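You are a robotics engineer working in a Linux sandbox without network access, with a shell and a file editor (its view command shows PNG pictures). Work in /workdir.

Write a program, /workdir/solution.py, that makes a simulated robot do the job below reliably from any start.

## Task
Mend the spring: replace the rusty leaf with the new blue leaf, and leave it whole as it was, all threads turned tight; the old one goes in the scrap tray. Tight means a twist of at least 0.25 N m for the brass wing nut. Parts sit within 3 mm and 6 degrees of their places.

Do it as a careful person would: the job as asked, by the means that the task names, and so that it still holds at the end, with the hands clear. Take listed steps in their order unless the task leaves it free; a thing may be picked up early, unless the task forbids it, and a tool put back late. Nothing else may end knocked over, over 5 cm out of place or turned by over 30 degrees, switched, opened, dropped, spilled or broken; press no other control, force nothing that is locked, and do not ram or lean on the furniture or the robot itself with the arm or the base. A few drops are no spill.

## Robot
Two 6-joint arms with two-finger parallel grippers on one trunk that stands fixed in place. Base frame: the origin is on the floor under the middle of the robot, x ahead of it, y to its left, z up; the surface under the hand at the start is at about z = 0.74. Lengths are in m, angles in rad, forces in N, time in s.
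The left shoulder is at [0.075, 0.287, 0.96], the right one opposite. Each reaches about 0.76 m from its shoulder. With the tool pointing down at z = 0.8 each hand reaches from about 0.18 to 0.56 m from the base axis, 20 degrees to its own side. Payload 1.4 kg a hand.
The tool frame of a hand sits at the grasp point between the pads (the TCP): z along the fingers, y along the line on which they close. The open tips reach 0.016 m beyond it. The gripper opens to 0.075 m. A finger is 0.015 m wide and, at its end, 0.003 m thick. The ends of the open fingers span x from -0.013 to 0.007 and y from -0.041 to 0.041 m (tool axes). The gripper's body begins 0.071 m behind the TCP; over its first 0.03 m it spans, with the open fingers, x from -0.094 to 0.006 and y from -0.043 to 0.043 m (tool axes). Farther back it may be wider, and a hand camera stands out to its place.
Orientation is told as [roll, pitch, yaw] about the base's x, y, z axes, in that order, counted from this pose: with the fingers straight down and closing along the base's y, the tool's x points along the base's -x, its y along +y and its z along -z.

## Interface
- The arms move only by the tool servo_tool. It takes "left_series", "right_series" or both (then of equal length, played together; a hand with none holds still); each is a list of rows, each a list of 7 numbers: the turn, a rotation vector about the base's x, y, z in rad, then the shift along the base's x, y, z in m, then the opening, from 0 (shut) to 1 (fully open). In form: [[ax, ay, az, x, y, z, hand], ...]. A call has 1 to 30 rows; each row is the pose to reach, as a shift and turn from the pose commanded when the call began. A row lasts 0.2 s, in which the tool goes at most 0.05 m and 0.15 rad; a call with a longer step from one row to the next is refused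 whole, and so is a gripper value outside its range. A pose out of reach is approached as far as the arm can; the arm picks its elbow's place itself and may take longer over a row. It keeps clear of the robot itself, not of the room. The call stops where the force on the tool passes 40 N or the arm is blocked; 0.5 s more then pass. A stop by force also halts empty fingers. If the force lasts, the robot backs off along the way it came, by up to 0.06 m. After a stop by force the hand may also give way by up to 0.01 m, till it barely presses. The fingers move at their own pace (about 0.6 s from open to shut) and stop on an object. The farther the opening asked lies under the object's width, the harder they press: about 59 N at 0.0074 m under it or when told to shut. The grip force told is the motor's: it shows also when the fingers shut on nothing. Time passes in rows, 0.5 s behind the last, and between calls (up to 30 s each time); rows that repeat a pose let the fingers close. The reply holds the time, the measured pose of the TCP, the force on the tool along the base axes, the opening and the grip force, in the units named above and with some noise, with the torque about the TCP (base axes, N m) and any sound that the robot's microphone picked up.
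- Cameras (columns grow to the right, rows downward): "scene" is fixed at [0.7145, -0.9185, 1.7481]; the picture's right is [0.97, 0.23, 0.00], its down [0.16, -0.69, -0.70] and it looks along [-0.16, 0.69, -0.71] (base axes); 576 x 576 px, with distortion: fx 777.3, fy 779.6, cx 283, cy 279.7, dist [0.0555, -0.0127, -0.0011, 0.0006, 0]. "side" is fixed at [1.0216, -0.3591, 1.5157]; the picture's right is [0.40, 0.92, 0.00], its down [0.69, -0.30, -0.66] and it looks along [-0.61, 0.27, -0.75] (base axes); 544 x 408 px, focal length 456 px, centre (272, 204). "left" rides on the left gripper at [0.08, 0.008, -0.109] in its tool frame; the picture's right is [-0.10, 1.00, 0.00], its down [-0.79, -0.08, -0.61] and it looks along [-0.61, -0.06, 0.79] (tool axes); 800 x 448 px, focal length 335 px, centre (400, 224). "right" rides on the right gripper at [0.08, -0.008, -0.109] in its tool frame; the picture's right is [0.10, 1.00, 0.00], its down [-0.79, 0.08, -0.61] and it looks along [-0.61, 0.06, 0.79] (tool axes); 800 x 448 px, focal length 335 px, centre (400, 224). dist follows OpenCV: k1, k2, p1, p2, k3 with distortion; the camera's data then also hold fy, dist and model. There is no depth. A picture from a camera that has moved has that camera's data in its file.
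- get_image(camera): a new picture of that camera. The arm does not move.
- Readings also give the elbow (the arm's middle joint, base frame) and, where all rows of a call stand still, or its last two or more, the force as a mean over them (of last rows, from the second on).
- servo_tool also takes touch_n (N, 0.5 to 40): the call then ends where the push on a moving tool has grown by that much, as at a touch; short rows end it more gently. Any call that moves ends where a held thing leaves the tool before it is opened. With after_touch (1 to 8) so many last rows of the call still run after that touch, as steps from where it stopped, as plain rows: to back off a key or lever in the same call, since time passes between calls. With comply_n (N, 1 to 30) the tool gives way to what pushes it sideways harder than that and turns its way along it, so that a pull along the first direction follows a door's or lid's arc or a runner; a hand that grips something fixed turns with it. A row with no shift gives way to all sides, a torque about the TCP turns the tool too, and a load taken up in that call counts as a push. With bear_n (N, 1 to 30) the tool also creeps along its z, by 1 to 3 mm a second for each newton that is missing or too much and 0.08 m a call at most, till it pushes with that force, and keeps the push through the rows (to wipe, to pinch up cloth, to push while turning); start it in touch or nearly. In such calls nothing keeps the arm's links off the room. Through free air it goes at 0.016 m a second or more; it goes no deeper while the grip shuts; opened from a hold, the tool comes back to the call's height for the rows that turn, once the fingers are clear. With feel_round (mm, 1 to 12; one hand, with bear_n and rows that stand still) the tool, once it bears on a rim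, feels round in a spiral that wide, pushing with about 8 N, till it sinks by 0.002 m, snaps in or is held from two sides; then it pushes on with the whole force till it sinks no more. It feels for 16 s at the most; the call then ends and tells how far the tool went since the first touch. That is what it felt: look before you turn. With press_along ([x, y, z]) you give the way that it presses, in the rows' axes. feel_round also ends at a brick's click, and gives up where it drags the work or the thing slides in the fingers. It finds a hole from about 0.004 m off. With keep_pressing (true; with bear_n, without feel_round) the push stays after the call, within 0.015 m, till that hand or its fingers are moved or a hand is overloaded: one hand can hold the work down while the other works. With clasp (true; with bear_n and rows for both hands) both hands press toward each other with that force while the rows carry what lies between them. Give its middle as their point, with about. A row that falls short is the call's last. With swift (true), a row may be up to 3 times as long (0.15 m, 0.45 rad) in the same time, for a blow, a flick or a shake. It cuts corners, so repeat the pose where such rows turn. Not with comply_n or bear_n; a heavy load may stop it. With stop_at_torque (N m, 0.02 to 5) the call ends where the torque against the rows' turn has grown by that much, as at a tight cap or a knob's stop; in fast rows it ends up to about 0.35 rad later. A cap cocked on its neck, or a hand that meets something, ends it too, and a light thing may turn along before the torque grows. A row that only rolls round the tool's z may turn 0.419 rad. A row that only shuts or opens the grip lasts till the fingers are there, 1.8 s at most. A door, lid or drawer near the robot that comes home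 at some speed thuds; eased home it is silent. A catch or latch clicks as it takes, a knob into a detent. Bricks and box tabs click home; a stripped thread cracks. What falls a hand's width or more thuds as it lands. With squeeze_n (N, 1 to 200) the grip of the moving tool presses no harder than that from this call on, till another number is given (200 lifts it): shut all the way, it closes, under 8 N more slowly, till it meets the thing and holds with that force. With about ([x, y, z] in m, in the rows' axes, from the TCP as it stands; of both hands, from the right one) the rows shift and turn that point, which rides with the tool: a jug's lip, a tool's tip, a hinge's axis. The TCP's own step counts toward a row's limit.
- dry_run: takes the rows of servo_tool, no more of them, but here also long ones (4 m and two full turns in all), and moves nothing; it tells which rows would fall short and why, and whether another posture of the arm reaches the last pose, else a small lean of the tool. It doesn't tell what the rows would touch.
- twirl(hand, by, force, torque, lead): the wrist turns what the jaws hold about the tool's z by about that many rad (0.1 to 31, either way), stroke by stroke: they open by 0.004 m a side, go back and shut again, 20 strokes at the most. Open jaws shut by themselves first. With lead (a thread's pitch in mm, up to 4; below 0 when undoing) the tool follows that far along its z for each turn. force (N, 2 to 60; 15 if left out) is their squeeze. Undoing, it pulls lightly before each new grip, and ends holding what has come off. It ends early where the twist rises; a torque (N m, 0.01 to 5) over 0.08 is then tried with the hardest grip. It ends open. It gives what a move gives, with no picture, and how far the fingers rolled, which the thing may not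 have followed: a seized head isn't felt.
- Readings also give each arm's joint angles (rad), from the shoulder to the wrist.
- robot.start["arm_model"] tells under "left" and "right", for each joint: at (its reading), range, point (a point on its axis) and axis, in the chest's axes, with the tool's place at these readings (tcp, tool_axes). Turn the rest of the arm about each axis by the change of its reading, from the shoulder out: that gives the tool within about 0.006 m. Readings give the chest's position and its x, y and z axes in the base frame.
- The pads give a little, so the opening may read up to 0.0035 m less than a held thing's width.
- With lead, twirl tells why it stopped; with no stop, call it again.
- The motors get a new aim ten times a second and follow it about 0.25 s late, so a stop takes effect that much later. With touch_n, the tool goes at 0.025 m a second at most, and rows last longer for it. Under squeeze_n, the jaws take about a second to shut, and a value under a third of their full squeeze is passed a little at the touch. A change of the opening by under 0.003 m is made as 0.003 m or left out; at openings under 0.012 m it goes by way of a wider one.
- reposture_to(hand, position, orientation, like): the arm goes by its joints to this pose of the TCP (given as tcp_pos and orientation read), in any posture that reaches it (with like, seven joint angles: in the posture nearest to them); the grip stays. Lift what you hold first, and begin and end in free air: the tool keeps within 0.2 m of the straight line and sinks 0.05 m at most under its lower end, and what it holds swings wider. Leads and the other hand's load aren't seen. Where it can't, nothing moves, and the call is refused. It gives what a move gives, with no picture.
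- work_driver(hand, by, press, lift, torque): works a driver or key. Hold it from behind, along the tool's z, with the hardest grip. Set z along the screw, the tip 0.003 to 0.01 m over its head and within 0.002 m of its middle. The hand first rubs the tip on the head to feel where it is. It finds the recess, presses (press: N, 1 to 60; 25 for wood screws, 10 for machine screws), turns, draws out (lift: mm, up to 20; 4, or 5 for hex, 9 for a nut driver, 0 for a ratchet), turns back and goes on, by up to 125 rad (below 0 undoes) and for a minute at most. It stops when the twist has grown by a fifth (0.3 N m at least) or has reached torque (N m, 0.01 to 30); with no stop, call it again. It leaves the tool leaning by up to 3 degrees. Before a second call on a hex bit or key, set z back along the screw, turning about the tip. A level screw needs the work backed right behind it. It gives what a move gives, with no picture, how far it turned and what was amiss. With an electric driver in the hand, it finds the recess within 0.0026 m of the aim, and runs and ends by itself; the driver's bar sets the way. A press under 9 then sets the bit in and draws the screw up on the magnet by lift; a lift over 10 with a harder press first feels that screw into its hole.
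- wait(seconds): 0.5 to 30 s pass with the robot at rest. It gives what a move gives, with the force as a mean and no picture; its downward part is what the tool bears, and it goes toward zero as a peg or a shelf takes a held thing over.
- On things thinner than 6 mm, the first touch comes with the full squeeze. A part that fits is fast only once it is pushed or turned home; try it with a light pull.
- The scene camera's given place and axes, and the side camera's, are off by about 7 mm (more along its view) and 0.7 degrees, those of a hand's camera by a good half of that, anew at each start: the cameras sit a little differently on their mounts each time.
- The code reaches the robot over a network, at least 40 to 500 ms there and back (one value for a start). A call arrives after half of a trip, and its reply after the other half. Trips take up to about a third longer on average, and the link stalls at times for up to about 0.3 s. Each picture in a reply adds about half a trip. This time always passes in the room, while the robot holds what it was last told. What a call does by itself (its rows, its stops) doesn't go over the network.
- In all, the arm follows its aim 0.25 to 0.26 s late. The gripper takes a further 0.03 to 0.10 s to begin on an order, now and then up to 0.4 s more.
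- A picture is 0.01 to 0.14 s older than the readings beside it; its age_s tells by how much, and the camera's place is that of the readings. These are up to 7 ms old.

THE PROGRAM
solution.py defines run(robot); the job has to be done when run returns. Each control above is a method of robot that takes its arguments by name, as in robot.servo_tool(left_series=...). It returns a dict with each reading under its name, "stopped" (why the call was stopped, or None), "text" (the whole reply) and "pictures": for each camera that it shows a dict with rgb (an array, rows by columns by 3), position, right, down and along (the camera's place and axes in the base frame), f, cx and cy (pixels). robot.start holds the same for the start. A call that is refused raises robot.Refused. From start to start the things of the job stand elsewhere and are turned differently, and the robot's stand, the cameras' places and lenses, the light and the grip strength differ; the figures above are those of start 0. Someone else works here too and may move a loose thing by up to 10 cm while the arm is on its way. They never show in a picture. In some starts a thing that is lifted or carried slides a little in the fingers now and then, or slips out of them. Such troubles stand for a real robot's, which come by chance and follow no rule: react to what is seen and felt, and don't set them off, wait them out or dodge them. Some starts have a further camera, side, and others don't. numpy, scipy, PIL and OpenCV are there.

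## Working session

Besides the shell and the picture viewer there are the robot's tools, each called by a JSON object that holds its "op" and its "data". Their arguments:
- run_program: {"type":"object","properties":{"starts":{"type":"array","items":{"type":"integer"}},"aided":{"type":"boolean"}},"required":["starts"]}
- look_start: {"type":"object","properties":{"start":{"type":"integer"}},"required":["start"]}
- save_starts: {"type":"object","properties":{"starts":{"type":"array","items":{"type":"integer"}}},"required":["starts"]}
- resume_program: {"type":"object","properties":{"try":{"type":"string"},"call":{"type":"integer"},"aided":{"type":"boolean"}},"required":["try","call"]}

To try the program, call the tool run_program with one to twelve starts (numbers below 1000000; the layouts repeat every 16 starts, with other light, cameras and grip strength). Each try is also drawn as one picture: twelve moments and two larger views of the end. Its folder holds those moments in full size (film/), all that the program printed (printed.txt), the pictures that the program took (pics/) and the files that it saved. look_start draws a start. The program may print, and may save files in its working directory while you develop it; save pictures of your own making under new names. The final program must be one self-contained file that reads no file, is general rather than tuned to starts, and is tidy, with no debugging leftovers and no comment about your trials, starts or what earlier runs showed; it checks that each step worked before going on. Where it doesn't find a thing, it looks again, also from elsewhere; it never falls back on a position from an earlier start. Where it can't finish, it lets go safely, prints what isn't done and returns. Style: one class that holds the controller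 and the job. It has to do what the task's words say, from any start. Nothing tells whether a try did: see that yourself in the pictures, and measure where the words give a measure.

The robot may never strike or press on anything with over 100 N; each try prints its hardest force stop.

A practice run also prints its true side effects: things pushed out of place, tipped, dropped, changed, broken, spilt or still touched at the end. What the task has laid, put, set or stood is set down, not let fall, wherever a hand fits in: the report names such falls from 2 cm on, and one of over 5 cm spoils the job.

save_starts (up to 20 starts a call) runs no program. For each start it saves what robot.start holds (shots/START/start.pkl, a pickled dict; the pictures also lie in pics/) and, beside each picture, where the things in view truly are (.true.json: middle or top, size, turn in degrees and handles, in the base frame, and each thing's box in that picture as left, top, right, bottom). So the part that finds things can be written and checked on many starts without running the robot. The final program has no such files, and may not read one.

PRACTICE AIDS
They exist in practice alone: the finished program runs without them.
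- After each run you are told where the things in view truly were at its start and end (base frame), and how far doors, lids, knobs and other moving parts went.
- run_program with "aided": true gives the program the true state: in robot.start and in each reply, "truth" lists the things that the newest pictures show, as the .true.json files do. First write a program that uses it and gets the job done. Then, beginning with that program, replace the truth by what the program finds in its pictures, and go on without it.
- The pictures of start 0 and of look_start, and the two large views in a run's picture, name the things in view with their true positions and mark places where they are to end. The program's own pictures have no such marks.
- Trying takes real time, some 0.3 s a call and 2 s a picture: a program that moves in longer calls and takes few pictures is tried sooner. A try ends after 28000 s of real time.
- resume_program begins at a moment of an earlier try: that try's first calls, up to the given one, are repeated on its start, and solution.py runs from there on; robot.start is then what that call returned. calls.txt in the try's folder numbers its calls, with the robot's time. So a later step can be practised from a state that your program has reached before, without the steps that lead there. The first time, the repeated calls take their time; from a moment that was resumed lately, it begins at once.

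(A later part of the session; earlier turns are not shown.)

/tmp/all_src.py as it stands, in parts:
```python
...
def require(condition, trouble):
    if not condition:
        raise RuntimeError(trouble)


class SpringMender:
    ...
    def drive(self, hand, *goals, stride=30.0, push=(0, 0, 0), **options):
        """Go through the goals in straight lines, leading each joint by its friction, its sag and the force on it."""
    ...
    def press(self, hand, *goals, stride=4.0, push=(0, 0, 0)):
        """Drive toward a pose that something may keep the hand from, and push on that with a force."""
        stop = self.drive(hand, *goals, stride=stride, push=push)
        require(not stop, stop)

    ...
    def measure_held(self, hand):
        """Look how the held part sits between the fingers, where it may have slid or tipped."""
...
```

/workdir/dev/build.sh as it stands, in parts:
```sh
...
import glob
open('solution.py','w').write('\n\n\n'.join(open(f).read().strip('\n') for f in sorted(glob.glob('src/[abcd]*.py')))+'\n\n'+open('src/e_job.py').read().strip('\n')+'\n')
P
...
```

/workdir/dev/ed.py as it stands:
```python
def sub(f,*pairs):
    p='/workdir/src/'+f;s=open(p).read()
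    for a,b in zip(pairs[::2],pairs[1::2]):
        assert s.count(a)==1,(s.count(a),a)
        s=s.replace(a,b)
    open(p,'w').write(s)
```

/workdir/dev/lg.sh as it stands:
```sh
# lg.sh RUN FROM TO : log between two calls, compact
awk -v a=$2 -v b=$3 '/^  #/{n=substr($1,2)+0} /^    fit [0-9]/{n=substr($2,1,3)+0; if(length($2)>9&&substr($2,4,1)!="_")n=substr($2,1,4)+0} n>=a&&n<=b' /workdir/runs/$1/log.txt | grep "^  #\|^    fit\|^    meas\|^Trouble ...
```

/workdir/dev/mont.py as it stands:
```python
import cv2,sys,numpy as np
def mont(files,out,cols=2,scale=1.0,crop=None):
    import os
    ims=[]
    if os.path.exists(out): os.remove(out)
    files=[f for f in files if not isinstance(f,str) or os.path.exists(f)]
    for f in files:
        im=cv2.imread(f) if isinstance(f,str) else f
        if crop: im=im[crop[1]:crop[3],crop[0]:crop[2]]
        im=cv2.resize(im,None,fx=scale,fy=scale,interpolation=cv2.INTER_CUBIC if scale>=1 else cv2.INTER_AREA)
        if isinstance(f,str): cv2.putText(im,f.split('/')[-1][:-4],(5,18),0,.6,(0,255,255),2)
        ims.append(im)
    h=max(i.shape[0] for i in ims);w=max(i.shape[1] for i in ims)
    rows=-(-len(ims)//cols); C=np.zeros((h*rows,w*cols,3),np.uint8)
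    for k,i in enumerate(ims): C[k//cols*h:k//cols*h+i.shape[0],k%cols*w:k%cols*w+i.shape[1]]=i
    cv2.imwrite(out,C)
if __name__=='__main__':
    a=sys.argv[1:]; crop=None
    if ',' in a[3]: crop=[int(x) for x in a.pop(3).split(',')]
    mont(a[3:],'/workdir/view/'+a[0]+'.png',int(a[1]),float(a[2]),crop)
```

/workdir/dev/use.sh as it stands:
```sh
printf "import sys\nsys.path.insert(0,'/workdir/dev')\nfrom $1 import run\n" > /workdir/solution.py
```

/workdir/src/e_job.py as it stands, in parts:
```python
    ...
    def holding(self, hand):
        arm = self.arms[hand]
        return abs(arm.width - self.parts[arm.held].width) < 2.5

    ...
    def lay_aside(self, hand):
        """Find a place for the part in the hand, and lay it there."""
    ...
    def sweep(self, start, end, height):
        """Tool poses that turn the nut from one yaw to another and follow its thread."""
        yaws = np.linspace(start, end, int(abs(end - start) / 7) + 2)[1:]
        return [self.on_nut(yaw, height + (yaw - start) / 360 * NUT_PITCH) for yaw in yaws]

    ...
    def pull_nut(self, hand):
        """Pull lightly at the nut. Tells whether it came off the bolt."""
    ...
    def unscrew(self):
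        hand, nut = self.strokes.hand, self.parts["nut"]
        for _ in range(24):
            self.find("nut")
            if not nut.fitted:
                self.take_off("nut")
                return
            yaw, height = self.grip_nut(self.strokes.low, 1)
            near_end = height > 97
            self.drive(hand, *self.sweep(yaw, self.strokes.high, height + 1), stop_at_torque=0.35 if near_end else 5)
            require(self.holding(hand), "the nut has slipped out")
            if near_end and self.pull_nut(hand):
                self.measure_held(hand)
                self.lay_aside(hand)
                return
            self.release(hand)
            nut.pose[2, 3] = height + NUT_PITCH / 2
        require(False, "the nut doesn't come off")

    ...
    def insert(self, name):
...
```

```bash
cd /workdir && python3 - <<'P'
import sys; sys.path.insert(0,'dev')
from ed import sub
sub('e_job.py','''            near_end = height > 97
            self.drive(hand, *self.sweep(yaw, self.strokes.high, height + 1), stop_at_torque=0.35 if near_end else 5)
            require(self.holding(hand), "the nut has slipped out")
            if near_end and self.pull_nut(hand):
                self.measure_held(hand)
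                self.lay_aside(hand)
                return
''','''            stroke = self.sweep(yaw, self.strokes.high, height + 1)
            if height < 97:
                self.press(hand, *stroke, stride=30.0)
            else:
                self.drive(hand, *stroke, stop_at_torque=0.35)
                require(self.holding(hand), "the nut has slipped out")
                if self.pull_nut(hand):
                    self.measure_held(hand)
                    self.lay_aside(hand)
                    return
''')
P
sh dev/use.sh k; cat solution.py; python3 -c "
import sys; sys.path.insert(0,'dev'); import k"
```

```text
import sys
sys.path.insert(0,'/workdir/dev')
from k import run
```

{"op": "resume_program", "data": {"try": "058_start801", "call": 179}}

```text
start 801: the program ran to its end; ended at 537 s after 21 calls; force stops 0; side effects: none; picture: runs/059_start801/film.png
truly, at the start (base frame, m): long black leaf middle [0.435, 0.223, 0.804], turned -45.0 degrees; blue leaf middle [0.24, 0.177, 0.749], turned -36.0 degrees; short black leaf middle [0.435, 0.223, 0.826], turned -45.0 degrees; red clip pin middle [0.354, 0.294, 0.824], turned -45.0 degrees; red clip pin middle [0.507, 0.142, 0.824], turned -45.0 degrees; brass wing nut middle [0.435, 0.223, 0.844], turned -45.0 degrees; rusty leaf middle [0.435, 0.223, 0.815], turned -45.0 degrees; scrap top [0.53, -0.064, 0.744], turned -45.0 degrees; scrap tray middle [0.53, -0.064, 0.752], turned -45.0 degrees; leaflet middle [0.594, 0.416, 0.873], turned -63.0 degrees
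truly, at the end (base frame, m): long black leaf middle [0.435, 0.223, 0.804], turned -45.0 degrees; blue leaf middle [0.271, 0.203, 0.749], turned -56.0 degrees; short black leaf middle [0.435, 0.223, 0.826], turned -45.0 degrees; red clip pin middle [0.388, 0.167, 0.747], turned -121.0 degrees; red clip pin middle [0.474, 0.127, 0.749], turned -143.0 degrees; brass wing nut middle [0.353, 0.44, 0.752], turned -144.0 degrees; rusty leaf middle [0.435, 0.223, 0.815], turned -45.0 degrees; scrap top [0.53, -0.064, 0.744], turned -45.0 degrees; leaflet middle [0.594, 0.416, 0.873], turned -63.0 degrees
4:#200 t=536 real=37
```

```bash
cd /workdir && sh dev/lg.sh 059_start801 179 201 170
```

```text
#180 l -> (-2 -96 165) off [-1.5 -0.6 -3.3] F [ 2 -0 2] w 58.9 
fit 181 stand n 1582 s0.85 a0.77 [0.1 -0.4 -0.2 | 0.03 -0.00 -0.03]
fit 181 nut n 112 s0.94 a0.86 [-0.0 0.0 -1.4 | -0.23 -0.12 -4.81]
meas nut 0.81 (-0.0 -0.0 100.6 | -0.2 -0.1 118.0) 
#182 l -> (-1 1 145) off [0.9 -0.6 1.3] F [ 2 -0 2] w 61.7 
fit 183 stand n 1269 s0.86 a0.77 [-0.1 -0.0 -0.2 | 0.09 -0.05 0.03]
fit 183 nut n 140 s0.96 a0.85 [-0.2 -0.0 0.3 | -0.23 -1.05 -0.16]
meas nut 0.82 (0.1 -0.2 100.9 | -0.2 -1.0 117.8) 
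#184 l -> (-1 1 122) off [-0.6 -0.2 -1.3] F [1 2 2] w 61.7 
#185 l -> (-1 1 122) off [-1.5 -0.4 -1.3] F [-0 -0 -1] w 61.7 
#186 l -> (-1 1 122) off [0.1 -0.1 0.3] F [-2 -1 -2] w 61.7 
#187 open left 0 -> 19.5 f 53
#188 l -> (1 -1 123) off [-1.6 1.0 -1.5] F [-2 -2 -2] w 19.5 stopped in row 3 (left hand): the torque grew by the amount asked; the commanded pose is now the measured one
#189 l -> (-1 -0 147) off [-1.8 -1.3 -3.0] F [ 0 0 -2] w 19.5 
fit 190 stand n 1179 s0.81 a0.89 [0.4 -0.8 -0.1 | 0.34 -0.07 -0.06]
fit 190 nut n 131 s0.84 a0.61 [-0.4 0.6 0.2 | -4.77 -2.05 -1.71]
meas nut 0.51 (-2.3 -2.7 122.9 | -4.3 -2.6 129.7) in hand (3.8 -0.7 20.8 | 177.4 17.2 9.0)
#191 l -> (-212 93 51) off [-1.4 -1.1 -1.3] F [1 0 1] w 19.5 
#192 l -> (-212 93 44) off [-0.7 -2.5 -2.1] F [-1 -1 0] w 19.5 
#193 l -> (-212 93 35) off [-0.1 -0.6 -1.1] F [ 0 -1 1] w 19.5 
#194 l -> (-212 94 28) off [0.2 0.2 1.4] F [-0 -0 2] w 19.5 
#195 l -> (-212 93 24) off [-0.5 -0.4 -0.0] F [-1 1 0] w 19.5 
#196 l -> (-212 93 19) off [-0.3 -1.0 3.4] F [-1 -3 6] w 19.5 
#197 l -> (-212 92 22) off [0.2 0.1 0.1] F [ 0 -1 3] w 19.5 
#198 open left 62 -> 62.0 f 0
#199 l -> (-213 92 57) off [0.8 0.2 -0.2] F [-0 0 -3] w 62.0 
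fit 200 stand n 38 s0.95 a0.97 [1.1 -0.4 -0.3 | -0.11 -0.18 -0.11]
fit 200 nut n 161 s0.95 a0.78 [0.4 -0.0 -0.1 | -0.02 0.29 -9.23]
meas nut 0.74 (-210.3 94.6 -0.1 | -0.0 0.3 -99.0) 
```

```bash
cd /workdir && head -c 900 runs/058_start811/printed.txt; echo; sh dev/lg.sh 058_start811 12 75 150
```

```text
0:#13 [#17 the blue leaf is not where it was] [#27 something is in the left hand's way] [#36 something is in the left hand's way] [#45 something is in the left hand's way] [#54 something is in the left hand's way] [#63 something is in the left hand's way] [#72 something is in the left hand's way] [#81 something is in the left hand's way] [#89 something is in the left hand's way] 1:#110 [#121 DROP left pin at [-109.  -92.   82.]] [#122 dropped] 2:#128 [#138 DROP right pin at [ 107. -107.  122.]] [#139 dropped] 3:#145 [#242 DROP nut at [ -2.  -2. 101.]] [#243 dropped] 4:#277 5:#302 6:#326 7:#367 8:#401 9:#557 10:#626 [#626 no hand can get at the right pin] [#633 no hand can get at the right pin] [#640 no hand can get at the right pin] [#646 no hand can get at the right pin] [#653 no hand can get at the right pin] [#658 no hand can get at the right pin] [#665 no hand can get at the right pi
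fit 012 stand n 800 s0.84 a0.83 [-0.5 0.0 0.2 | 0.24 0.29 -0.08]
fit 013_side stand n 497 s0.80 a0.72 [6.5 -4.3 -5.0 | -0.11 -0.23 0.01]
#14 l -> (-334 -37 89) off [-0.6 -1.4 0.0] F [0 0 1] w 45.0 
fit 015 stand n 180 s0.68 a0.38 [-6.8 2.0 -7.0 | 0.49 -2.33 -2.24]
fit 015 blue leaf n 165 s0.93 a0.86 [-0.4 -4.2 0.1 | -0.01 0.14 0.59]
meas blue leaf 0.80 (-267.3 -63.0 17.5 | -0.0 0.1 -17.3) 
#16 l -> (-335 -42 43) off [0.8 -1.4 -0.4] F [ 2 -2 2] w 45.0 
fit 017 stand n 201 s0.72 a0.11 [-11.6 -4.1 -0.7 | 0.13 1.04 0.02]
fit 017 blue leaf n 69 s0.51 a0.01 [1.6 -5.1 -0.0 | -0.00 -0.00 8.32]
meas blue leaf 0.00 (-267.3 -63.0 17.4 | 0.0 0.0 -17.3) 
fit 017 blue leaf n 68 s0.51 a0.01 [1.4 -5.2 -0.9 | -0.06 -0.18 8.26]
meas blue leaf 0.00 (-267.3 -63.0 17.4 | 0.0 0.0 -17.3) 
fit 017 blue leaf n 69 s0.52 a0.01 [-0.1 -3.5 -0.3 | -5.03 -0.87 9.42]
meas blue leaf 0.00 (-267.3 -63.0 17.5 | -0.0 0.1 -17.3) 
fit 017 blue leaf n 67 s0.52 a0.01 [0.0 -3.3 -0.0 | -4.92 -0.42 9.80]
meas blue leaf 0.00 (-267.3 -63.0 17.5 | -0.0 0.1 -17.3) 
Trouble: the blue leaf is not where it was
#19 l -> (-335 -43 77) off [0.1 0.3 0.3] F [-0 -1 -2] w 45.0 
=== step 1 make room
#20 l -> (-220 -76 184) off [1.5 0.9 1.8] F [0 1 1] w 60.1 
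fit 021 stand n 189 s0.89 a0.83 [1.6 0.2 -1.0 | -0.03 0.71 -0.33]
fit 021 blue leaf n 0 s0.00 a0.00 [0.0 0.0 0.0 | 0.00 0.00 0.00]
meas blue leaf 0.00 (0.0 0.0 84.0 | 0.0 0.0 -17.3) 
fit 021 blue leaf n 0 s0.00 a0.00 [0.0 0.0 0.0 | 0.00 0.00 0.00]
meas blue leaf 0.00 (0.0 0.0 84.0 | 0.0 0.0 -17.3) 
fit 021 blue leaf n 0 s0.00 a0.00 [0.0 0.0 0.0 | 0.00 0.00 0.00]
meas blue leaf 0.00 (0.0 0.0 84.0 | 0.0 0.0 -17.3) 
#22 l -> (-267 -63 190) off [-0.0 0.1 1.0] F [ 1 -0 0] w 60.1 
fit 023 stand n 97 s0.73 a0.58 [0.5 -0.3 1.6 | 0.40 0.59 -0.12]
fit 023 blue leaf n 0 s0.00 a0.00 [0.0 0.0 0.0 | 0.00 0.00 0.00]
meas blue leaf 0.00 (0.0 0.0 84.0 | 0.0 0.0 -17.3) 
fit 023 blue leaf n 0 s0.00 a0.00 [0.0 0.0 0.0 | 0.00 0.00 0.00]
meas blue leaf 0.00 (0.0 0.0 84.0 | 0.0 0.0 -17.3) 
fit 023 blue leaf n 0 s0.00 a0.00 [0.0 0.0 0.0 | 0.00 0.00 0.00]
meas blue leaf 0.00 (0.0 0.0 84.0 | 0.0 0.0 -17.3) 
#25 l -> (-239 -80 187) off [16.6 -41.7 0.9] F [-1 -0 -1] w 60.1 SHORT
#26 l -> (-239 -80 187) off [16.6 -41.7 0.9] F [-1 -1 0] w 60.1 SHORT
#27 l -> (-239 -80 187) off [16.6 -41.7 0.9] F [-1 -1 0] w 60.1 SHORT
Trouble: something is in the left hand's way
=== step 1 make room
#29 l -> (-220 -76 184) off [3.1 4.6 1.5] F [ 0 -0 1] w 60.1 
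fit 030 stand n 189 s0.89 a0.84 [1.1 0.3 -0.7 | -0.00 0.68 -0.02]
fit 030 blue leaf n 0 s0.00 a0.00 [0.0 0.0 0.0 | 0.00 0.00 0.00]
meas blue leaf 0.00 (0.0 0.0 84.0 | 0.0 0.0 -17.3) 
fit 030 blue leaf n 0 s0.00 a0.00 [0.0 0.0 0.0 | 0.00 0.00 0.00]
meas blue leaf 0.00 (0.0 0.0 84.0 | 0.0 0.0 -17.3) 
fit 030 blue leaf n 0 s0.00 a0.00 [0.0 0.0 0.0 | 0.00 0.00 0.00]
meas blue leaf 0.00 (0.0 0.0 84.0 | 0.0 0.0 -17.3) 
#31 l -> (-267 -63 190) off [2.9 2.5 1.9] F [-0 2 1] w 60.1 
fit 032 stand n 99 s0.72 a0.56 [-0.7 -1.4 0.6 | 0.84 0.11 -0.31]
fit 032 blue leaf n 0 s0.00 a0.00 [0.0 0.0 0.0 | 0.00 0.00 0.00]
meas blue leaf 0.00 (0.0 0.0 84.0 | 0.0 0.0 -17.3) 
fit 032 blue leaf n 0 s0.00 a0.00 [0.0 0.0 0.0 | 0.00 0.00 0.00]
meas blue leaf 0.00 (0.0 0.0 84.0 | 0.0 0.0 -17.3) 
fit 032 blue leaf n 0 s0.00 a0.00 [0.0 0.0 0.0 | 0.00 0.00 0.00]
meas blue leaf 0.00 (0.0 0.0 84.0 | 0.0 0.0 -17.3) 
#34 l -> (-239 -80 187) off [19.8 -40.1 1.9] F [-1 -0 -0] w 60.1 SHORT
#35 l -> (-239 -80 187) off [19.8 -40.1 2.0] F [-0 -1 -1] w 60.1 SHORT
#36 l -> (-239 -80 187) off [19.8 -40.1 2.0] F [-1 -1 -0] w 60.1 SHORT
Trouble: something is in the left hand's way
=== step 1 make room
#38 l -> (-220 -76 184) off [2.8 3.4 0.7] F [1 2 1] w 60.1 
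fit 039 stand n 195 s0.88 a0.83 [0.8 0.1 -1.2 | 0.07 0.65 -0.20]
fit 039 blue leaf n 0 s0.00 a0.00 [0.0 0.0 0.0 | 0.00 0.00 0.00]
meas blue leaf 0.00 (0.0 0.0 84.0 | 0.0 0.0 -17.3) 
fit 039 blue leaf n 0 s0.00 a0.00 [0.0 0.0 0.0 | 0.00 0.00 0.00]
meas blue leaf 0.00 (0.0 0.0 84.0 | 0.0 0.0 -17.3) 
fit 039 blue leaf n 0 s0.00 a0.00 [0.0 0.0 0.0 | 0.00 0.00 0.00]
meas blue leaf 0.00 (0.0 0.0 84.0 | 0.0 0.0 -17.3) 
#40 l -> (-267 -63 190) off [2.7 2.9 1.3] F [0 0 1] w 60.1 
fit 041 stand n 102 s0.70 a0.57 [-0.9 -0.7 1.6 | 0.51 0.06 -0.19]
fit 041 blue leaf n 0 s0.00 a0.00 [0.0 0.0 0.0 | 0.00 0.00 0.00]
meas blue leaf 0.00 (0.0 0.0 84.0 | 0.0 0.0 -17.3) 
fit 041 blue leaf n 0 s0.00 a0.00 [0.0 0.0 0.0 | 0.00 0.00 0.00]
meas blue leaf 0.00 (0.0 0.0 84.0 | 0.0 0.0 -17.3) 
fit 041 blue leaf n 0 s0.00 a0.00 [0.0 0.0 0.0 | 0.00 0.00 0.00]
meas blue leaf 0.00 (0.0 0.0 84.0 | 0.0 0.0 -17.3) 
#43 l -> (-239 -80 187) off [18.7 -39.0 1.5] F [-0 -1 0] w 60.1 SHORT
#44 l -> (-239 -80 187) off [18.7 -38.9 1.5] F [-1 -1 0] w 60.1 SHORT
#45 l -> (-239 -80 187) off [18.7 -38.9 1.5] F [-1 -0 0] w 60.1 SHORT
Trouble: something is in the left hand's way
=== step 1 make room
#47 l -> (-220 -76 184) off [3.4 3.3 -0.8] F [-1 -0 2] w 60.1 
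fit 048 stand n 194 s0.88 a0.82 [1.8 -0.6 -0.8 | 0.05 0.67 -0.27]
fit 048 blue leaf n 0 s0.00 a0.00 [0.0 0.0 0.0 | 0.00 0.00 0.00]
meas blue leaf 0.00 (0.0 0.0 84.0 | 0.0 0.0 -17.3) 
fit 048 blue leaf n 0 s0.00 a0.00 [0.0 0.0 0.0 | 0.00 0.00 0.00]
meas blue leaf 0.00 (0.0 0.0 84.0 | 0.0 0.0 -17.3) 
fit 048 blue leaf n 0 s0.00 a0.00 [0.0 0.0 0.0 | 0.00 0.00 0.00]
meas blue leaf 0.00 (0.0 0.0 84.0 | 0.0 0.0 -17.3) 
#49 l -> (-267 -63 190) off [4.0 3.1 -0.1] F [1 1 2] w 60.1 
fit 050 stand n 110 s0.71 a0.59 [-0.7 -1.1 0.9 | 0.75 0.29 -0.29]
fit 050 blue leaf n 0 s0.00 a0.00 [0.0 0.0 0.0 | 0.00 0.00 0.00]
meas blue leaf 0.00 (0.0 0.0 84.0 | 0.0 0.0 -17.3) 
fit 050 blue leaf n 0 s0.00 a0.00 [0.0 0.0 0.0 | 0.00 0.00 0.00]
meas blue leaf 0.00 (0.0 0.0 84.0 | 0.0 0.0 -17.3) 
fit 050 blue leaf n 0 s0.00 a0.00 [0.0 0.0 0.0 | 0.00 0.00 0.00]
meas blue leaf 0.00 (0.0 0.0 84.0 | 0.0 0.0 -17.3) 
#52 l -> (-239 -80 187) off [19.9 -38.6 -1.0] F [-1 0 -1] w 60.1 SHORT
#53 l -> (-239 -80 187) off [19.9 -38.6 -0.9] F [-1 0 -1] w 60.1 SHORT
#54 l -> (-239 -80 187) off [19.9 -38.6 -0.9] F [-0 0 -2] w 60.1 SHORT
Trouble: something is in the left hand's way
=== step 1 make room
#56 l -> (-220 -76 184) off [2.2 2.4 0.6] F [1 0 1] w 60.1 
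fit 057 stand n 193 s0.89 a0.83 [0.7 0.5 -1.7 | -0.01 0.64 -0.06]
fit 057 blue leaf n 0 s0.00 a0.00 [0.0 0.0 0.0 | 0.00 0.00 0.00]
meas blue leaf 0.00 (0.0 0.0 84.0 | 0.0 0.0 -17.3) 
fit 057 blue leaf n 0 s0.00 a0.00 [0.0 0.0 0.0 | 0.00 0.00 0.00]
meas blue leaf 0.00 (0.0 0.0 84.0 | 0.0 0.0 -17.3) 
fit 057 blue leaf n 0 s0.00 a0.00 [0.0 0.0 0.0 | 0.00 0.00 0.00]
meas blue leaf 0.00 (0.0 0.0 84.0 | 0.0 0.0 -17.3) 
#58 l -> (-267 -63 190) off [3.9 1.8 1.6] F [0 2 0] w 60.1 
fit 059 stand n 102 s0.72 a0.58 [-0.6 -2.3 0.6 | 1.13 0.24 -0.30]
fit 059 blue leaf n 0 s0.00 a0.00 [0.0 0.0 0.0 | 0.00 0.00 0.00]
meas blue leaf 0.00 (0.0 0.0 84.0 | 0.0 0.0 -17.3) 
fit 059 blue leaf n 0 s0.00 a0.00 [0.0 0.0 0.0 | 0.00 0.00 0.00]
meas blue leaf 0.00 (0.0 0.0 84.0 | 0.0 0.0 -17.3) 
fit 059 blue leaf n 0 s0.00 a0.00 [0.0 0.0 0.0 | 0.00 0.00 0.00]
meas blue leaf 0.00 (0.0 0.0 84.0 | 0.0 0.0 -17.3) 
#61 l -> (-239 -80 187) off [19.5 -39.7 0.6] F [-1 -1 -0] w 60.1 SHORT
#62 l -> (-239 -80 187) off [19.5 -39.6 0.6] F [-1 -0 -0] w 60.1 SHORT
#63 l -> (-239 -80 187) off [19.5 -39.6 0.6] F [ 0 0 -0] w 60.1 SHORT
Trouble: something is in the left hand's way
=== step 1 make room
#65 l -> (-220 -76 184) off [2.5 0.9 -0.0] F [-0 -0 1] w 60.1 
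fit 066 stand n 196 s0.90 a0.82 [1.0 0.5 -1.7 | -0.00 0.70 -0.12]
fit 066 blue leaf n 0 s0.00 a0.00 [0.0 0.0 0.0 | 0.00 0.00 0.00]
meas blue leaf 0.00 (0.0 0.0 84.0 | 0.0 0.0 -17.3) 
fit 066 blue leaf n 0 s0.00 a0.00 [0.0 0.0 0.0 | 0.00 0.00 0.00]
meas blue leaf 0.00 (0.0 0.0 84.0 | 0.0 0.0 -17.3) 
fit 066 blue leaf n 0 s0.00 a0.00 [0.0 0.0 0.0 | 0.00 0.00 0.00]
meas blue leaf 0.00 (0.0 0.0 84.0 | 0.0 0.0 -17.3) 
#67 l -> (-267 -63 190) off [6.0 1.2 0.8] F [ 0 -0 1] w 60.1 
fit 068 stand n 120 s0.70 a0.40 [-6.4 -0.3 -0.5 | 0.22 0.69 0.92]
fit 068 blue leaf n 0 s0.00 a0.00 [0.0 0.0 0.0 | 0.00 0.00 0.00]
meas blue leaf 0.00 (0.0 0.0 84.0 | 0.0 0.0 -17.3) 
fit 068 blue leaf n 0 s0.00 a0.00 [0.0 0.0 0.0 | 0.00 0.00 0.00]
meas blue leaf 0.00 (0.0 0.0 84.0 | 0.0 0.0 -17.3) 
fit 068 blue leaf n 0 s0.00 a0.00 [0.0 0.0 0.0 | 0.00 0.00 0.00]
meas blue leaf 0.00 (0.0 0.0 84.0 | 0.0 0.0 -17.3) 
#70 l -> (-239 -80 187) off [20.6 -40.3 1.0] F [-1 0 -1] w 60.1 SHORT
#71 l -> (-239 -80 187) off [20.6 -40.3 1.0] F [-0 -1 -0] w 60.1 SHORT
#72 l -> (-239 -80 187) off [20.7 -40.2 1.1] F [-2 -0 -1] w 60.1 SHORT
Trouble: something is in the left hand's way
=== step 1 make room
#74 l -> (-220 -76 184) off [2.1 1.1 1.0] F [1 1 1] w 60.1 
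fit 075 stand n 195 s0.88 a0.84 [0.5 0.7 -1.4 | -0.08 0.66 -0.11]
fit 075 blue leaf n 0 s0.00 a0.00 [0.0 0.0 0.0 | 0.00 0.00 0.00]
meas blue leaf 0.00 (0.0 0.0 84.0 | 0.0 0.0 -17.3) 
fit 075 blue leaf n 0 s0.00 a0.00 [0.0 0.0 0.0 | 0.00 0.00 0.00]
meas blue leaf 0.00 (0.0 0.0 84.0 | 0.0 0.0 -17.3) 
fit 075 blue leaf n 0 s0.00 a0.00 [0.0 0.0 0.0 | 0.00 0.00 0.00]
meas blue leaf 0.00 (0.0 0.0 84.0 | 0.0 0.0 -17.3) 
```

```bash
cd /workdir && grep -A3 "^  #2[45] " runs/058_start811/log.txt | cut -c1-400; sed -n 1,168p src/c_kin.py; cat dev/h.py | head -120
```

```text
  #25 t65 l -> (-239 -80 187) off [16.6 -41.7 0.9 | 10.24 -6.53 108.64] F [-1. -0. -1.] M [-0.01 -0.04  0.02] w 60.1  SHORT
  #26 t66 l -> (-239 -80 187) off [16.6 -41.7 0.9 | 10.24 -6.53 108.64] F [-1. -1.  0.] M [-0.03 -0.    0.02] w 60.1  SHORT
  #27 t67 l -> (-239 -80 187) off [16.6 -41.7 0.9 | 10.24 -6.53 108.64] F [-1. -1.  0.] M [-0.01 -0.04 -0.01] w 60.1  SHORT
!! #27 Traceback (most recent call last):
# ---------------------------------------------------------------- arms

JOINT_FRICTION = np.array([3.3, 11, 6, 5.5, 6, 5]) * 1e-3   # rad by which a joint trails its command
JOINT_STIFFNESS = np.array([80, 80, 80, 20, 10, 10]) * 1e3   # N mm per rad
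LEAST_ELBOW = 0.42   # rad; a straighter arm gains no reach and is hard to steer


def reading_pose(reply, hand):
    axes = Rotation.from_euler("xyz", reply[hand + "_orientation"]).as_matrix() @ np.diag([-1, 1, -1])
    return frame(axes, np.array(reply[hand + "_tcp_pos"]) * 1000)


def read_arm(start, hand):
    """An arm's joints in the base frame, and what the controller keeps about it."""
    model = {key: np.array(value) for key, value in start["arm_model"][hand].items()}
    real = norm(model["axis"], axis=1) > 0.5
    chest = frame(Rotation.from_matrix(np.array(start["chest axes"]).T).as_matrix(),
                  np.array(start["chest position"]) * 1000)
    axes, joints, limits = model["axis"][real] @ chest[:3, :3].T, model["at"][real], model["range"][real].T
    limits[0, 2] = LEAST_ELBOW
    return SimpleNamespace(
        real=real, zero=joints, limits=limits,
        points=carry(chest, model["point"][real] * 1000), axes=axes / norm(axes, axis=1)[:, None],
        tool=chest @ frame(Rotation.from_matrix(model["tool_axes"].T).as_matrix(), model["tcp"] * 1000),
        joints=joints, command=joints, aim=joints, lead=np.zeros(6), sag=np.zeros(6), travel=0.0, load=0.0,
        opening=FULL_OPENING, let_go=FULL_OPENING, held=None, grasped=None, parked=False, setbacks=[])


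def forward(arm, joints):
    """The tool's pose as the motors tell it, and its Jacobian."""
    pose, points, axes = np.eye(4), [], []
    for point, axis, angle in zip(arm.points, arm.axes, joints - arm.zero):
        points.append(carry(pose, point))
        axes.append(pose[:3, :3] @ axis)
        swing = rotation(axis * angle)
        pose = pose @ frame(swing, point - swing @ point)
    pose, points, axes = pose @ arm.tool, np.array(points), np.array(axes)
    return pose, np.vstack([np.cross(axes, pose[:3, 3] - points).T, axes.T])


def inverse(arm, goal, joints, slack=0.0):
    """The joint angles that come nearest to the goal, within this slack of their limits."""
    weights, low, high = np.array([1, 1, 1, 300, 300, 300]), arm.limits[0] - slack, arm.limits[1] + slack
    for _ in range(40):
        pose, jacobian = forward(arm, joints)
        error, jacobian = weights * gap(pose, goal), weights[:, None] * jacobian
        for _ in range(3):
            step = np.linalg.solve(jacobian.T @ jacobian + 40 * np.eye(6), jacobian.T @ error)
            jacobian = jacobian * np.where(step < 0, joints > low, joints < high)
        moved = np.clip(joints + step * 0.3 / max(0.3, np.abs(step).max()), low, high)
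        if np.abs(moved - joints).max() < 2e-5:
            break
        joints = moved
    return joints


def in_short_steps(arm, commands):
    """The commands after the first, with more between those that lie too far apart for one row."""
    poses, filled = [forward(arm, joints)[0] for joints in commands], []
    for i in range(1, len(commands)):
        step = gap(poses[i - 1], poses[i])
        pieces = int(max(norm(step[:3]) / 44, norm(step[3:]) / 0.14)) + 1
        filled += list(np.linspace(commands[i - 1], commands[i], pieces + 1)[1:])
    return filled


def friction_lead(lead, change):
    """By how much the commands must lead the joints after this change; a reversal first takes up the slack."""
    sense, way = np.sign(change), np.abs(change)
    lead = lead + sense * np.maximum(0.8 * JOINT_FRICTION - sense * lead, 0) * (1 - np.exp(-way / 0.0015))
    return lead + (sense * JOINT_FRICTION - lead) * (1 - np.exp(-way / 0.03))


def strain(arm, poses, daring=0.0):
    """How near each tool pose in the base frame is to the arm's limits; infinite within a margin that daring uses up."""
    wrist = poses[:, :3, :3] @ (-44, 0, -166) + poses[:, :3, 3] - (*arm.points[0, :2], arm.points[1, 2])
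    outward = wrist * (1, 1, 0) / norm(wrist[:, :2], axis=1)[:, None]
    sideways = np.cross((0, 0, 1), outward)
    hinge = np.cross(sideways, poses[:, :3, 2])
    hinge /= norm(hinge, axis=1)[:, None]
    pointing = np.cross(hinge, sideways)
    span = wrist - 74 * pointing - 20 * outward
    length = norm(span, axis=1)
    forearm = np.arcsin(span[:, 2] / length) - np.arccos(np.clip((length - 6200 / length) / 504, -1, 1))
    bend = np.degrees(forearm - np.arctan2(pointing[:, 2], (pointing * outward).sum(1)))
    roll = np.degrees(np.arccos(np.clip((hinge * poses[:, :3, 0]).sum(1), -1, 1)))
    cost = (np.maximum(length - 400, 0) / 60) ** 2 + (np.maximum(roll - 90, 0) / 15) ** 2
    able = (170 < length) & (length < 503 + 8 * daring) & (roll < 111 + 4 * daring) & (bend < 98 + 2 * daring)
    return np.where(able, cost, np.inf)


def error_basis(pose, jacobian):
    """How a step of the stand, of each joint and of the tool on its wrist moves the tool."""
    stand = np.eye(6)
    stand[:3, 3:] = np.cross(np.eye(3), pose[:3, 3]).T
    return np.hstack([stand, jacobian, np.kron(np.eye(2), pose[:3, :3])])


def error_variances(node, others):
    """How much of each term of error_basis a posture shares with the others."""
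    same_arm = np.array([other.hand == node.hand for other in others])[:, None]
    same_load = np.array([other.load == node.load for other in others])[:, None]
    apart = norm(np.array([other.joints for other in others]) - node.joints, axis=1)[:, None]
    since = np.abs(np.array([other.travel for other in others]) - node.travel)[:, None]
    alike, recent = np.exp(-0.5 * (apart / 0.8) ** 2), np.exp(-since / 1.0)
    joints = np.radians([1.5, 1, 1, 2, 2, 2]) ** 2 + np.radians([0.2, 0.3, 0.3, 0.5, 0.5, 0.5]) ** 2 * alike
    joints = joints + np.radians([0.02, 0.15, 0.15, 0.2, 0.1, 0.1]) ** 2 * same_load
    tool = np.diag(spread(2.5, 0.7)) + np.diag(spread(1.5, 0.3)) * alike + np.diag(spread(0.4, 0.15)) * recent
    stand = np.tile(np.diag(spread((25, 25, 8), (0.5, 0.5, 3))), (len(others), 1))
    return np.hstack([stand, joints * same_arm, tool * same_arm])


# ---------------------------------------------------------------- room

CELL = 4.0
AXES = (*[np.arange(-520, 521, CELL, np.float32)] * 2, np.arange(0, 300, CELL, np.float32))
AMPLE = 24.0
TRUNK = trunk_solid()


def stamp(field, shape, pose):
    """Enter a body in a field, which holds each cell's distance from the nearest thing."""
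    normals = shape.normals @ pose[:3, :3].T
    planes = np.c_[normals, shape.offsets + normals @ pose[:3, 3]].astype(np.float32)
    for piece, corners in enumerate(shape.hulls):
        corners = carry(pose, corners)
        spans = tuple(slice(*np.searchsorted(axis, (along.min() - AMPLE, along.max() + AMPLE)))
                      for axis, along in zip(AXES, corners.T))
        x, y, z = np.ix_(*(axis[span] for axis, span in zip(AXES, spans)))
        distance = reduce(np.maximum, (a * x + b * y + (c * z - d) for a, b, c, d in planes[shape.piece == piece]))
        field[spans] = np.minimum(field[spans], distance)


def overhead(field):
    """The field for things that come down or go up: each cell counts what lies above it too."""
    return np.minimum.accumulate(field[..., ::-1], 2)[..., ::-1].copy()


def clearance(field, poses, points):
    """For each pose, the least value that the field has at the points carried by it."""
    least = [np.zeros(0)]
    for first in range(0, len(poses), 2000):
        some = poses[first:first + 2000]
        places = some[:, :3, :3] @ points.T + some[:, :3, 3:] - [[axis[0]] for axis in AXES]
        least.append(ndimage.map_coordinates(field, places.transpose(1, 0, 2) / CELL, order=1, mode="nearest").min(1))
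    return np.concatenate(least)


def crowding(room, least, enough):
    return np.where(room > least, 6 * (np.maximum(enough - room, 0) / (enough - least)) ** 2, np.inf)


def flood(start, costs):
    """The cheapest sum of costs from the start to each cell of a grid, by steps between neighbours."""
    while True:
        sums = np.minimum(start, ndimage.minimum_filter(start, 3, mode="nearest") + costs)
        if (sums == start).all():
            return sums
        start = sums


def trace_back(sums, cell):
    """The cells on the cheapest way from the start of a flood to this cell."""
    way, padded = [np.array(cell)], np.pad(sums, 1, constant_values=np.inf)
    while sums[tuple(way[0])] > 0:
        around = padded[tuple(slice(i, i + 3) for i in way[0])]
        way.insert(0, way[0] + np.unravel_index(around.argmin(), around.shape) - 1)
    return np.array(way)
"""dev harness: loads src, logs fits and moves"""
import sys,pickle,json,time,os,glob
sys.path.insert(0,'/workdir/dev')
SRC=''.join(open(f).read() for f in sorted(glob.glob('/workdir/src/*.py')))
open('/tmp/all_src.py','w').write(SRC)
exec(compile(SRC,'/tmp/all_src.py','exec'))
np.set_printoptions(precision=2,suppress=True,linewidth=200)
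def fmt(P):
    return '(%.1f %.1f %.1f | %s)'%(*P[:3,3],' '.join('%.1f'%a for a in Rotation.from_matrix(P[:3,:3]).as_euler('xyz',True)))
def fg(g): return '[%.1f %.1f %.1f | %.2f %.2f %.2f]'%(*g[:3],*np.degrees(g[3:]))
_print=print;QUIET=[True]
def print(*a,**k):
    if QUIET[0]:
        with open('log.txt','a') as f: _print(*a,file=f)
    else: _print(*a,**k)
FITS=[];_fit=fit
def fit(view,bodies,names,anchor,cov,riders=()):
    t=time.time();r=_fit(view,bodies,names,anchor,cov,riders);
    print('    fit',getattr(view,'tag',''),names[0],'n',len(r.points),'score %.2f agree %.2f'%(r.score,r.agreement),fg(r.step),'%.1fs'%(time.time()-t))
    if hasattr(view,'tag'):
        if not hasattr(view,'ov'): view.ov=cv2.resize((255*(view.rgb[:,:,::-1]/255.)**.8).astype(np.uint8),None,fx=2,fy=2,interpolation=cv2.INTER_CUBIC)
        for q in project(view,r.points): cv2.circle(view.ov,tuple(int(v*16) for v in (q+.5)*2-.5),14,(0,255,255) if 'stand' in names else (255,0,255),-1,cv2.LINE_AA,4)
        cv2.imwrite('ov_%s.jpg'%view.tag,view.ov,[1,88])
    return r
_rp=read_picture;TAG=[None]
def read_picture(p,*a):
    v=_rp(p,*a)
    if TAG[0]: v.tag=TAG[0];TAG[0]=None
    return v
class Spy:
    def __init__(s,r,n=0): s._r=r;s.start=r.start;s.Refused=getattr(r,'Refused',Exception);s.n=n;s.log=[]
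    def __getattr__(s,name):
        f=getattr(s._r,name)
        def g(**k):
            s.n+=1;r=f(**k);s.log.append((s.n,name,k,{a:b for a,b in r.items() if a not in('pictures','arm_model')}));s.last=r;return r
        return g
class Dev(SpringMender):
    verbose=True
    def look(s,camera,picture=None):
        TAG[0]='%03d_%s'%(s.robot.n+(picture is None),camera);return super().look(camera,picture)
    def truth(s):
        T=s.robot.last.get('truth',[]) if hasattr(s.robot,'last') else []
        return T
    def learn(s,node,true_pose,cov):
        if not hasattr(s,'allsight'): s.allsight=[]
        s.allsight.append(node);node.call=s.robot.n;super().learn(node,true_pose,cov)
    def measure(s,view,name,cov,*a):
        if QUIET[0] and hasattr(view,'tag'): pickle.dump(({k:v for k,v in vars(view).items() if k not in('maps','shade','ov')},s.bodies(view),name,cov),open('m_%s_%s.pkl'%(view.tag,name.replace(' ','')),'wb'))
        r=super().measure(view,name,cov,*a);print('    meas',name,'%.2f'%r,fmt(s.place_of(name)),('in hand '+fmt(s.parts[name].pose)) if any(a.held==name for a in s.arms.values()) else '');return r
    def drive(s,hand,*goals,**k):
        r=super().drive(hand,*goals,**k)
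        if s.verbose or r: print('  #%d t%.0f %s -> (%.0f %.0f %.0f) off'%(s.robot.n,s.reply['time'],hand[0],*goals[-1][:3,3]),fg(gap(goals[-1],s.tool(hand))),'F',(s.base[:3,:3]@s.reply[hand+'_force']).round(0),'M',(s.base[:3,:3]@s.reply[hand+'_moment']).round(2),'w %.1f'%s.arms[hand].width,r or '','SHORT' if s.fell_short() else '')
        return r
    def set_opening(s,hand,o):
        super().set_opening(hand,o);w=s.arms[hand].width;print('  #%d open %s %.0f -> %.1f f %.0f'%(s.robot.n,hand,o,w,s.reply[hand+'_grasp_force']));return w
    def checkpoint(s,name):
        print('== checkpoint',name,'call',s.robot.n)
        pickle.dump((s.robot.n,{k:v for k,v in s.__dict__.items() if k!='robot'}),open('cp_%s.pkl'%name,'wb'))
    @classmethod
    def restore(cls,robot,path):
        n,d=pickle.load(open(path,'rb'));s=cls.__new__(cls);s.__dict__.update(d);s.robot=Spy(robot,n)
        fresh=SpringMender(type('R',(),{'start':pickle.load(open('/workdir/shots/0/start.pkl','rb'))}))
        for k,p in fresh.parts.items():
            for a in ('pose','fitted','spot','last_seen','floor'): setattr(p,a,getattr(s.parts[k],a,getattr(p,a)))
            if np.ndim(p.last_seen)<2: p.last_seen=shift(*p.last_seen)
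            if 'leaf' in k: vars(p).update(min(p.lies,key=lambda l:norm(l['rest']-s.parts[k].rest)))
            if k=='nut' and hasattr(s,'strokes'):
                p.grips[:]=s.parts[k].lies[0]['grips'] if hasattr(s.parts[k],'lies') else s.parts[k].grips;p.fitters=[s.strokes.hand]
                if hasattr(s.parts[k],'lies'): vars(p).update(min(p.lies,key=lambda l:norm(l['rest']-s.parts[k].rest)))
        s.parts=fresh.parts
        for k,v in fresh.__dict__.items(): s.__dict__.setdefault(k,v)
        if not s.woods:
            for f in glob.glob(os.path.dirname(path)+'/pics/000_*.png'):
                p=json.load(open(f[:-4]+'.json'));p['rgb']=cv2.imread(f)[:,:,::-1];s.woods[f.split('_')[-1][:-4]]=read_picture(p).wood
        for h in HANDS:
            s.arms[h].limits=fresh.arms[h].limits*0+s.arms[h].limits;s.arms[h].limits[0,2]=LEAST_ELBOW
            for k,v in vars(fresh.arms[h]).items(): vars(s.arms[h]).setdefault(k,v)
        return s
    def dump(s): pickle.dump((s.robot.log,getattr(s,'allsight',[]),s.base,s.arms),open('log.pkl','wb'))
```

```bash
cd /workdir && sh dev/lg.sh 058_start811 86 112 150 | grep -v "blue leaf n 0\|blue leaf 0.00"; python3 dev/mont.py a 3 0.62 runs/058_start811/ov_015_left.jpg runs/058_start811/ov_017_left.jpg runs/058_start811/ov_021_left.jpg runs/058_start811/ov_023_left.jpg runs/058_start811/ov_08*_left.jpg
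```

```text
fit 086 stand n 111 s0.73 a0.60 [-0.1 0.0 2.4 | 0.44 0.16 0.01]
fit 086 blue leaf n 95 s0.86 a0.69 [2.1 -4.0 -0.0 | 0.03 0.08 1.53]
meas blue leaf 0.60 (-302.5 -103.4 17.4 | 0.0 0.1 -14.5) 
fit 086 blue leaf n 101 s0.76 a0.42 [-11.8 -4.5 0.0 | 0.03 0.01 -0.32]
fit 086 blue leaf n 104 s0.81 a0.41 [-11.0 -3.7 2.6 | 0.51 1.01 -0.02]
fit 086 blue leaf n 94 s0.85 a0.66 [-20.5 -8.4 6.4 | 20.16 11.93 -0.15]
meas blue leaf 0.56 (-286.0 -112.7 -6.4 | -159.6 -11.7 162.0) 
fit 086 blue leaf n 113 s0.88 a0.63 [0.0 -0.0 0.5 | 0.12 0.37 0.02]
meas blue leaf 0.55 (-286.1 -112.8 -6.9 | -159.4 -12.0 161.9) 
#87 l -> (-302 -103 190) off [39.5 -10.0 0.3] F [-0 1 2] w 60.1 SHORT
#88 l -> (-302 -103 190) off [39.5 -10.0 0.3] F [0 2 2] w 60.1 SHORT
#89 l -> (-302 -103 190) off [39.4 -9.8 0.2] F [-1 -0 1] w 60.1 SHORT
Trouble: something is in the left hand's way
=== step 1 make room
#91 l -> (-405 -77 92) off [0.4 -5.0 2.5] F [ 2 -1 2] w 45.0 
fit 092 stand n 0 s0.00 a0.00 [0.0 0.0 0.0 | 0.00 0.00 0.00]
fit 092 blue leaf n 160 s0.91 a0.84 [0.7 -6.3 0.0 | -0.04 0.02 0.54]
meas blue leaf 0.76 (-303.3 -109.6 17.4 | -0.0 0.0 -13.9) 
#93 l -> (-407 -84 46) off [4.1 -2.8 3.1] F [0 1 1] w 45.0 
#94 l -> (-407 -84 46) off [1.9 -3.0 -0.0] F [ 2 -2 0] w 45.0 
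fit 095 stand n 0 s0.00 a0.00 [0.0 0.0 0.0 | 0.00 0.00 0.00]
fit 095 blue leaf n 196 s0.94 a0.88 [0.5 -0.2 -0.0 | -0.01 0.05 -0.20]
meas blue leaf 0.83 (-302.9 -109.9 17.4 | -0.0 0.1 -14.1) 
#96 l -> (-406 -84 42) off [-0.8 -1.0 1.8] F [ 1 -2 1] w 45.0 
#97 l -> (-406 -84 42) off [-0.2 -0.5 0.9] F [ 1 -1 1] w 45.0 
#98 l -> (-406 -84 22) off [3.9 -2.5 0.9] F [-0 0 1] w 45.0 
#99 l -> (-406 -84 22) off [2.3 -1.2 0.3] F [ 1 -1 1] w 45.0 
#100 l -> (-406 -84 22) off [-1.1 -1.0 -0.6] F [-1 1 -1] w 45.0 
#101 open left 0 -> 34.7 f 59
#103 l -> (-443 -92 28) off [3.0 -4.7 1.8] F [-3 -2 -5] w 34.7 
#104 l -> (-443 -92 24) off [2.6 -2.2 2.0] F [ 0 -2 -0] w 34.7 
#105 l -> (-443 -92 24) off [2.7 -1.4 -0.3] F [ 2 -2 -2] w 34.7 
#106 l -> (-443 -92 19) off [2.1 -1.9 2.5] F [ 3 -0 4] w 34.7 
#107 l -> (-441 -94 22) off [0.2 -0.7 0.1] F [-1 1 0] w 34.7 
#108 open left 45 -> 44.7 f 0
#109 l -> (-441 -94 57) off [1.4 -1.8 1.9] F [-1 1 -3] w 44.7 
fit 110 stand n 0 s0.00 a0.00 [0.0 0.0 0.0 | 0.00 0.00 0.00]
fit 110 blue leaf n 198 s1.00 a0.95 [-0.8 0.1 -0.1 | 0.03 0.21 0.10]
meas blue leaf 0.95 (-380.4 -6.3 17.3 | 0.0 0.2 55.3) 
=== step 2 take out the left pin
#111 l -> (-108 -40 119) off [-6.0 12.5 -1.8] F [-3 -0 -1] w 30.7 
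#112 l -> (-108 -40 119) off [-6.1 8.1 -2.2] F [ 0 3 -1] w 30.7 
```

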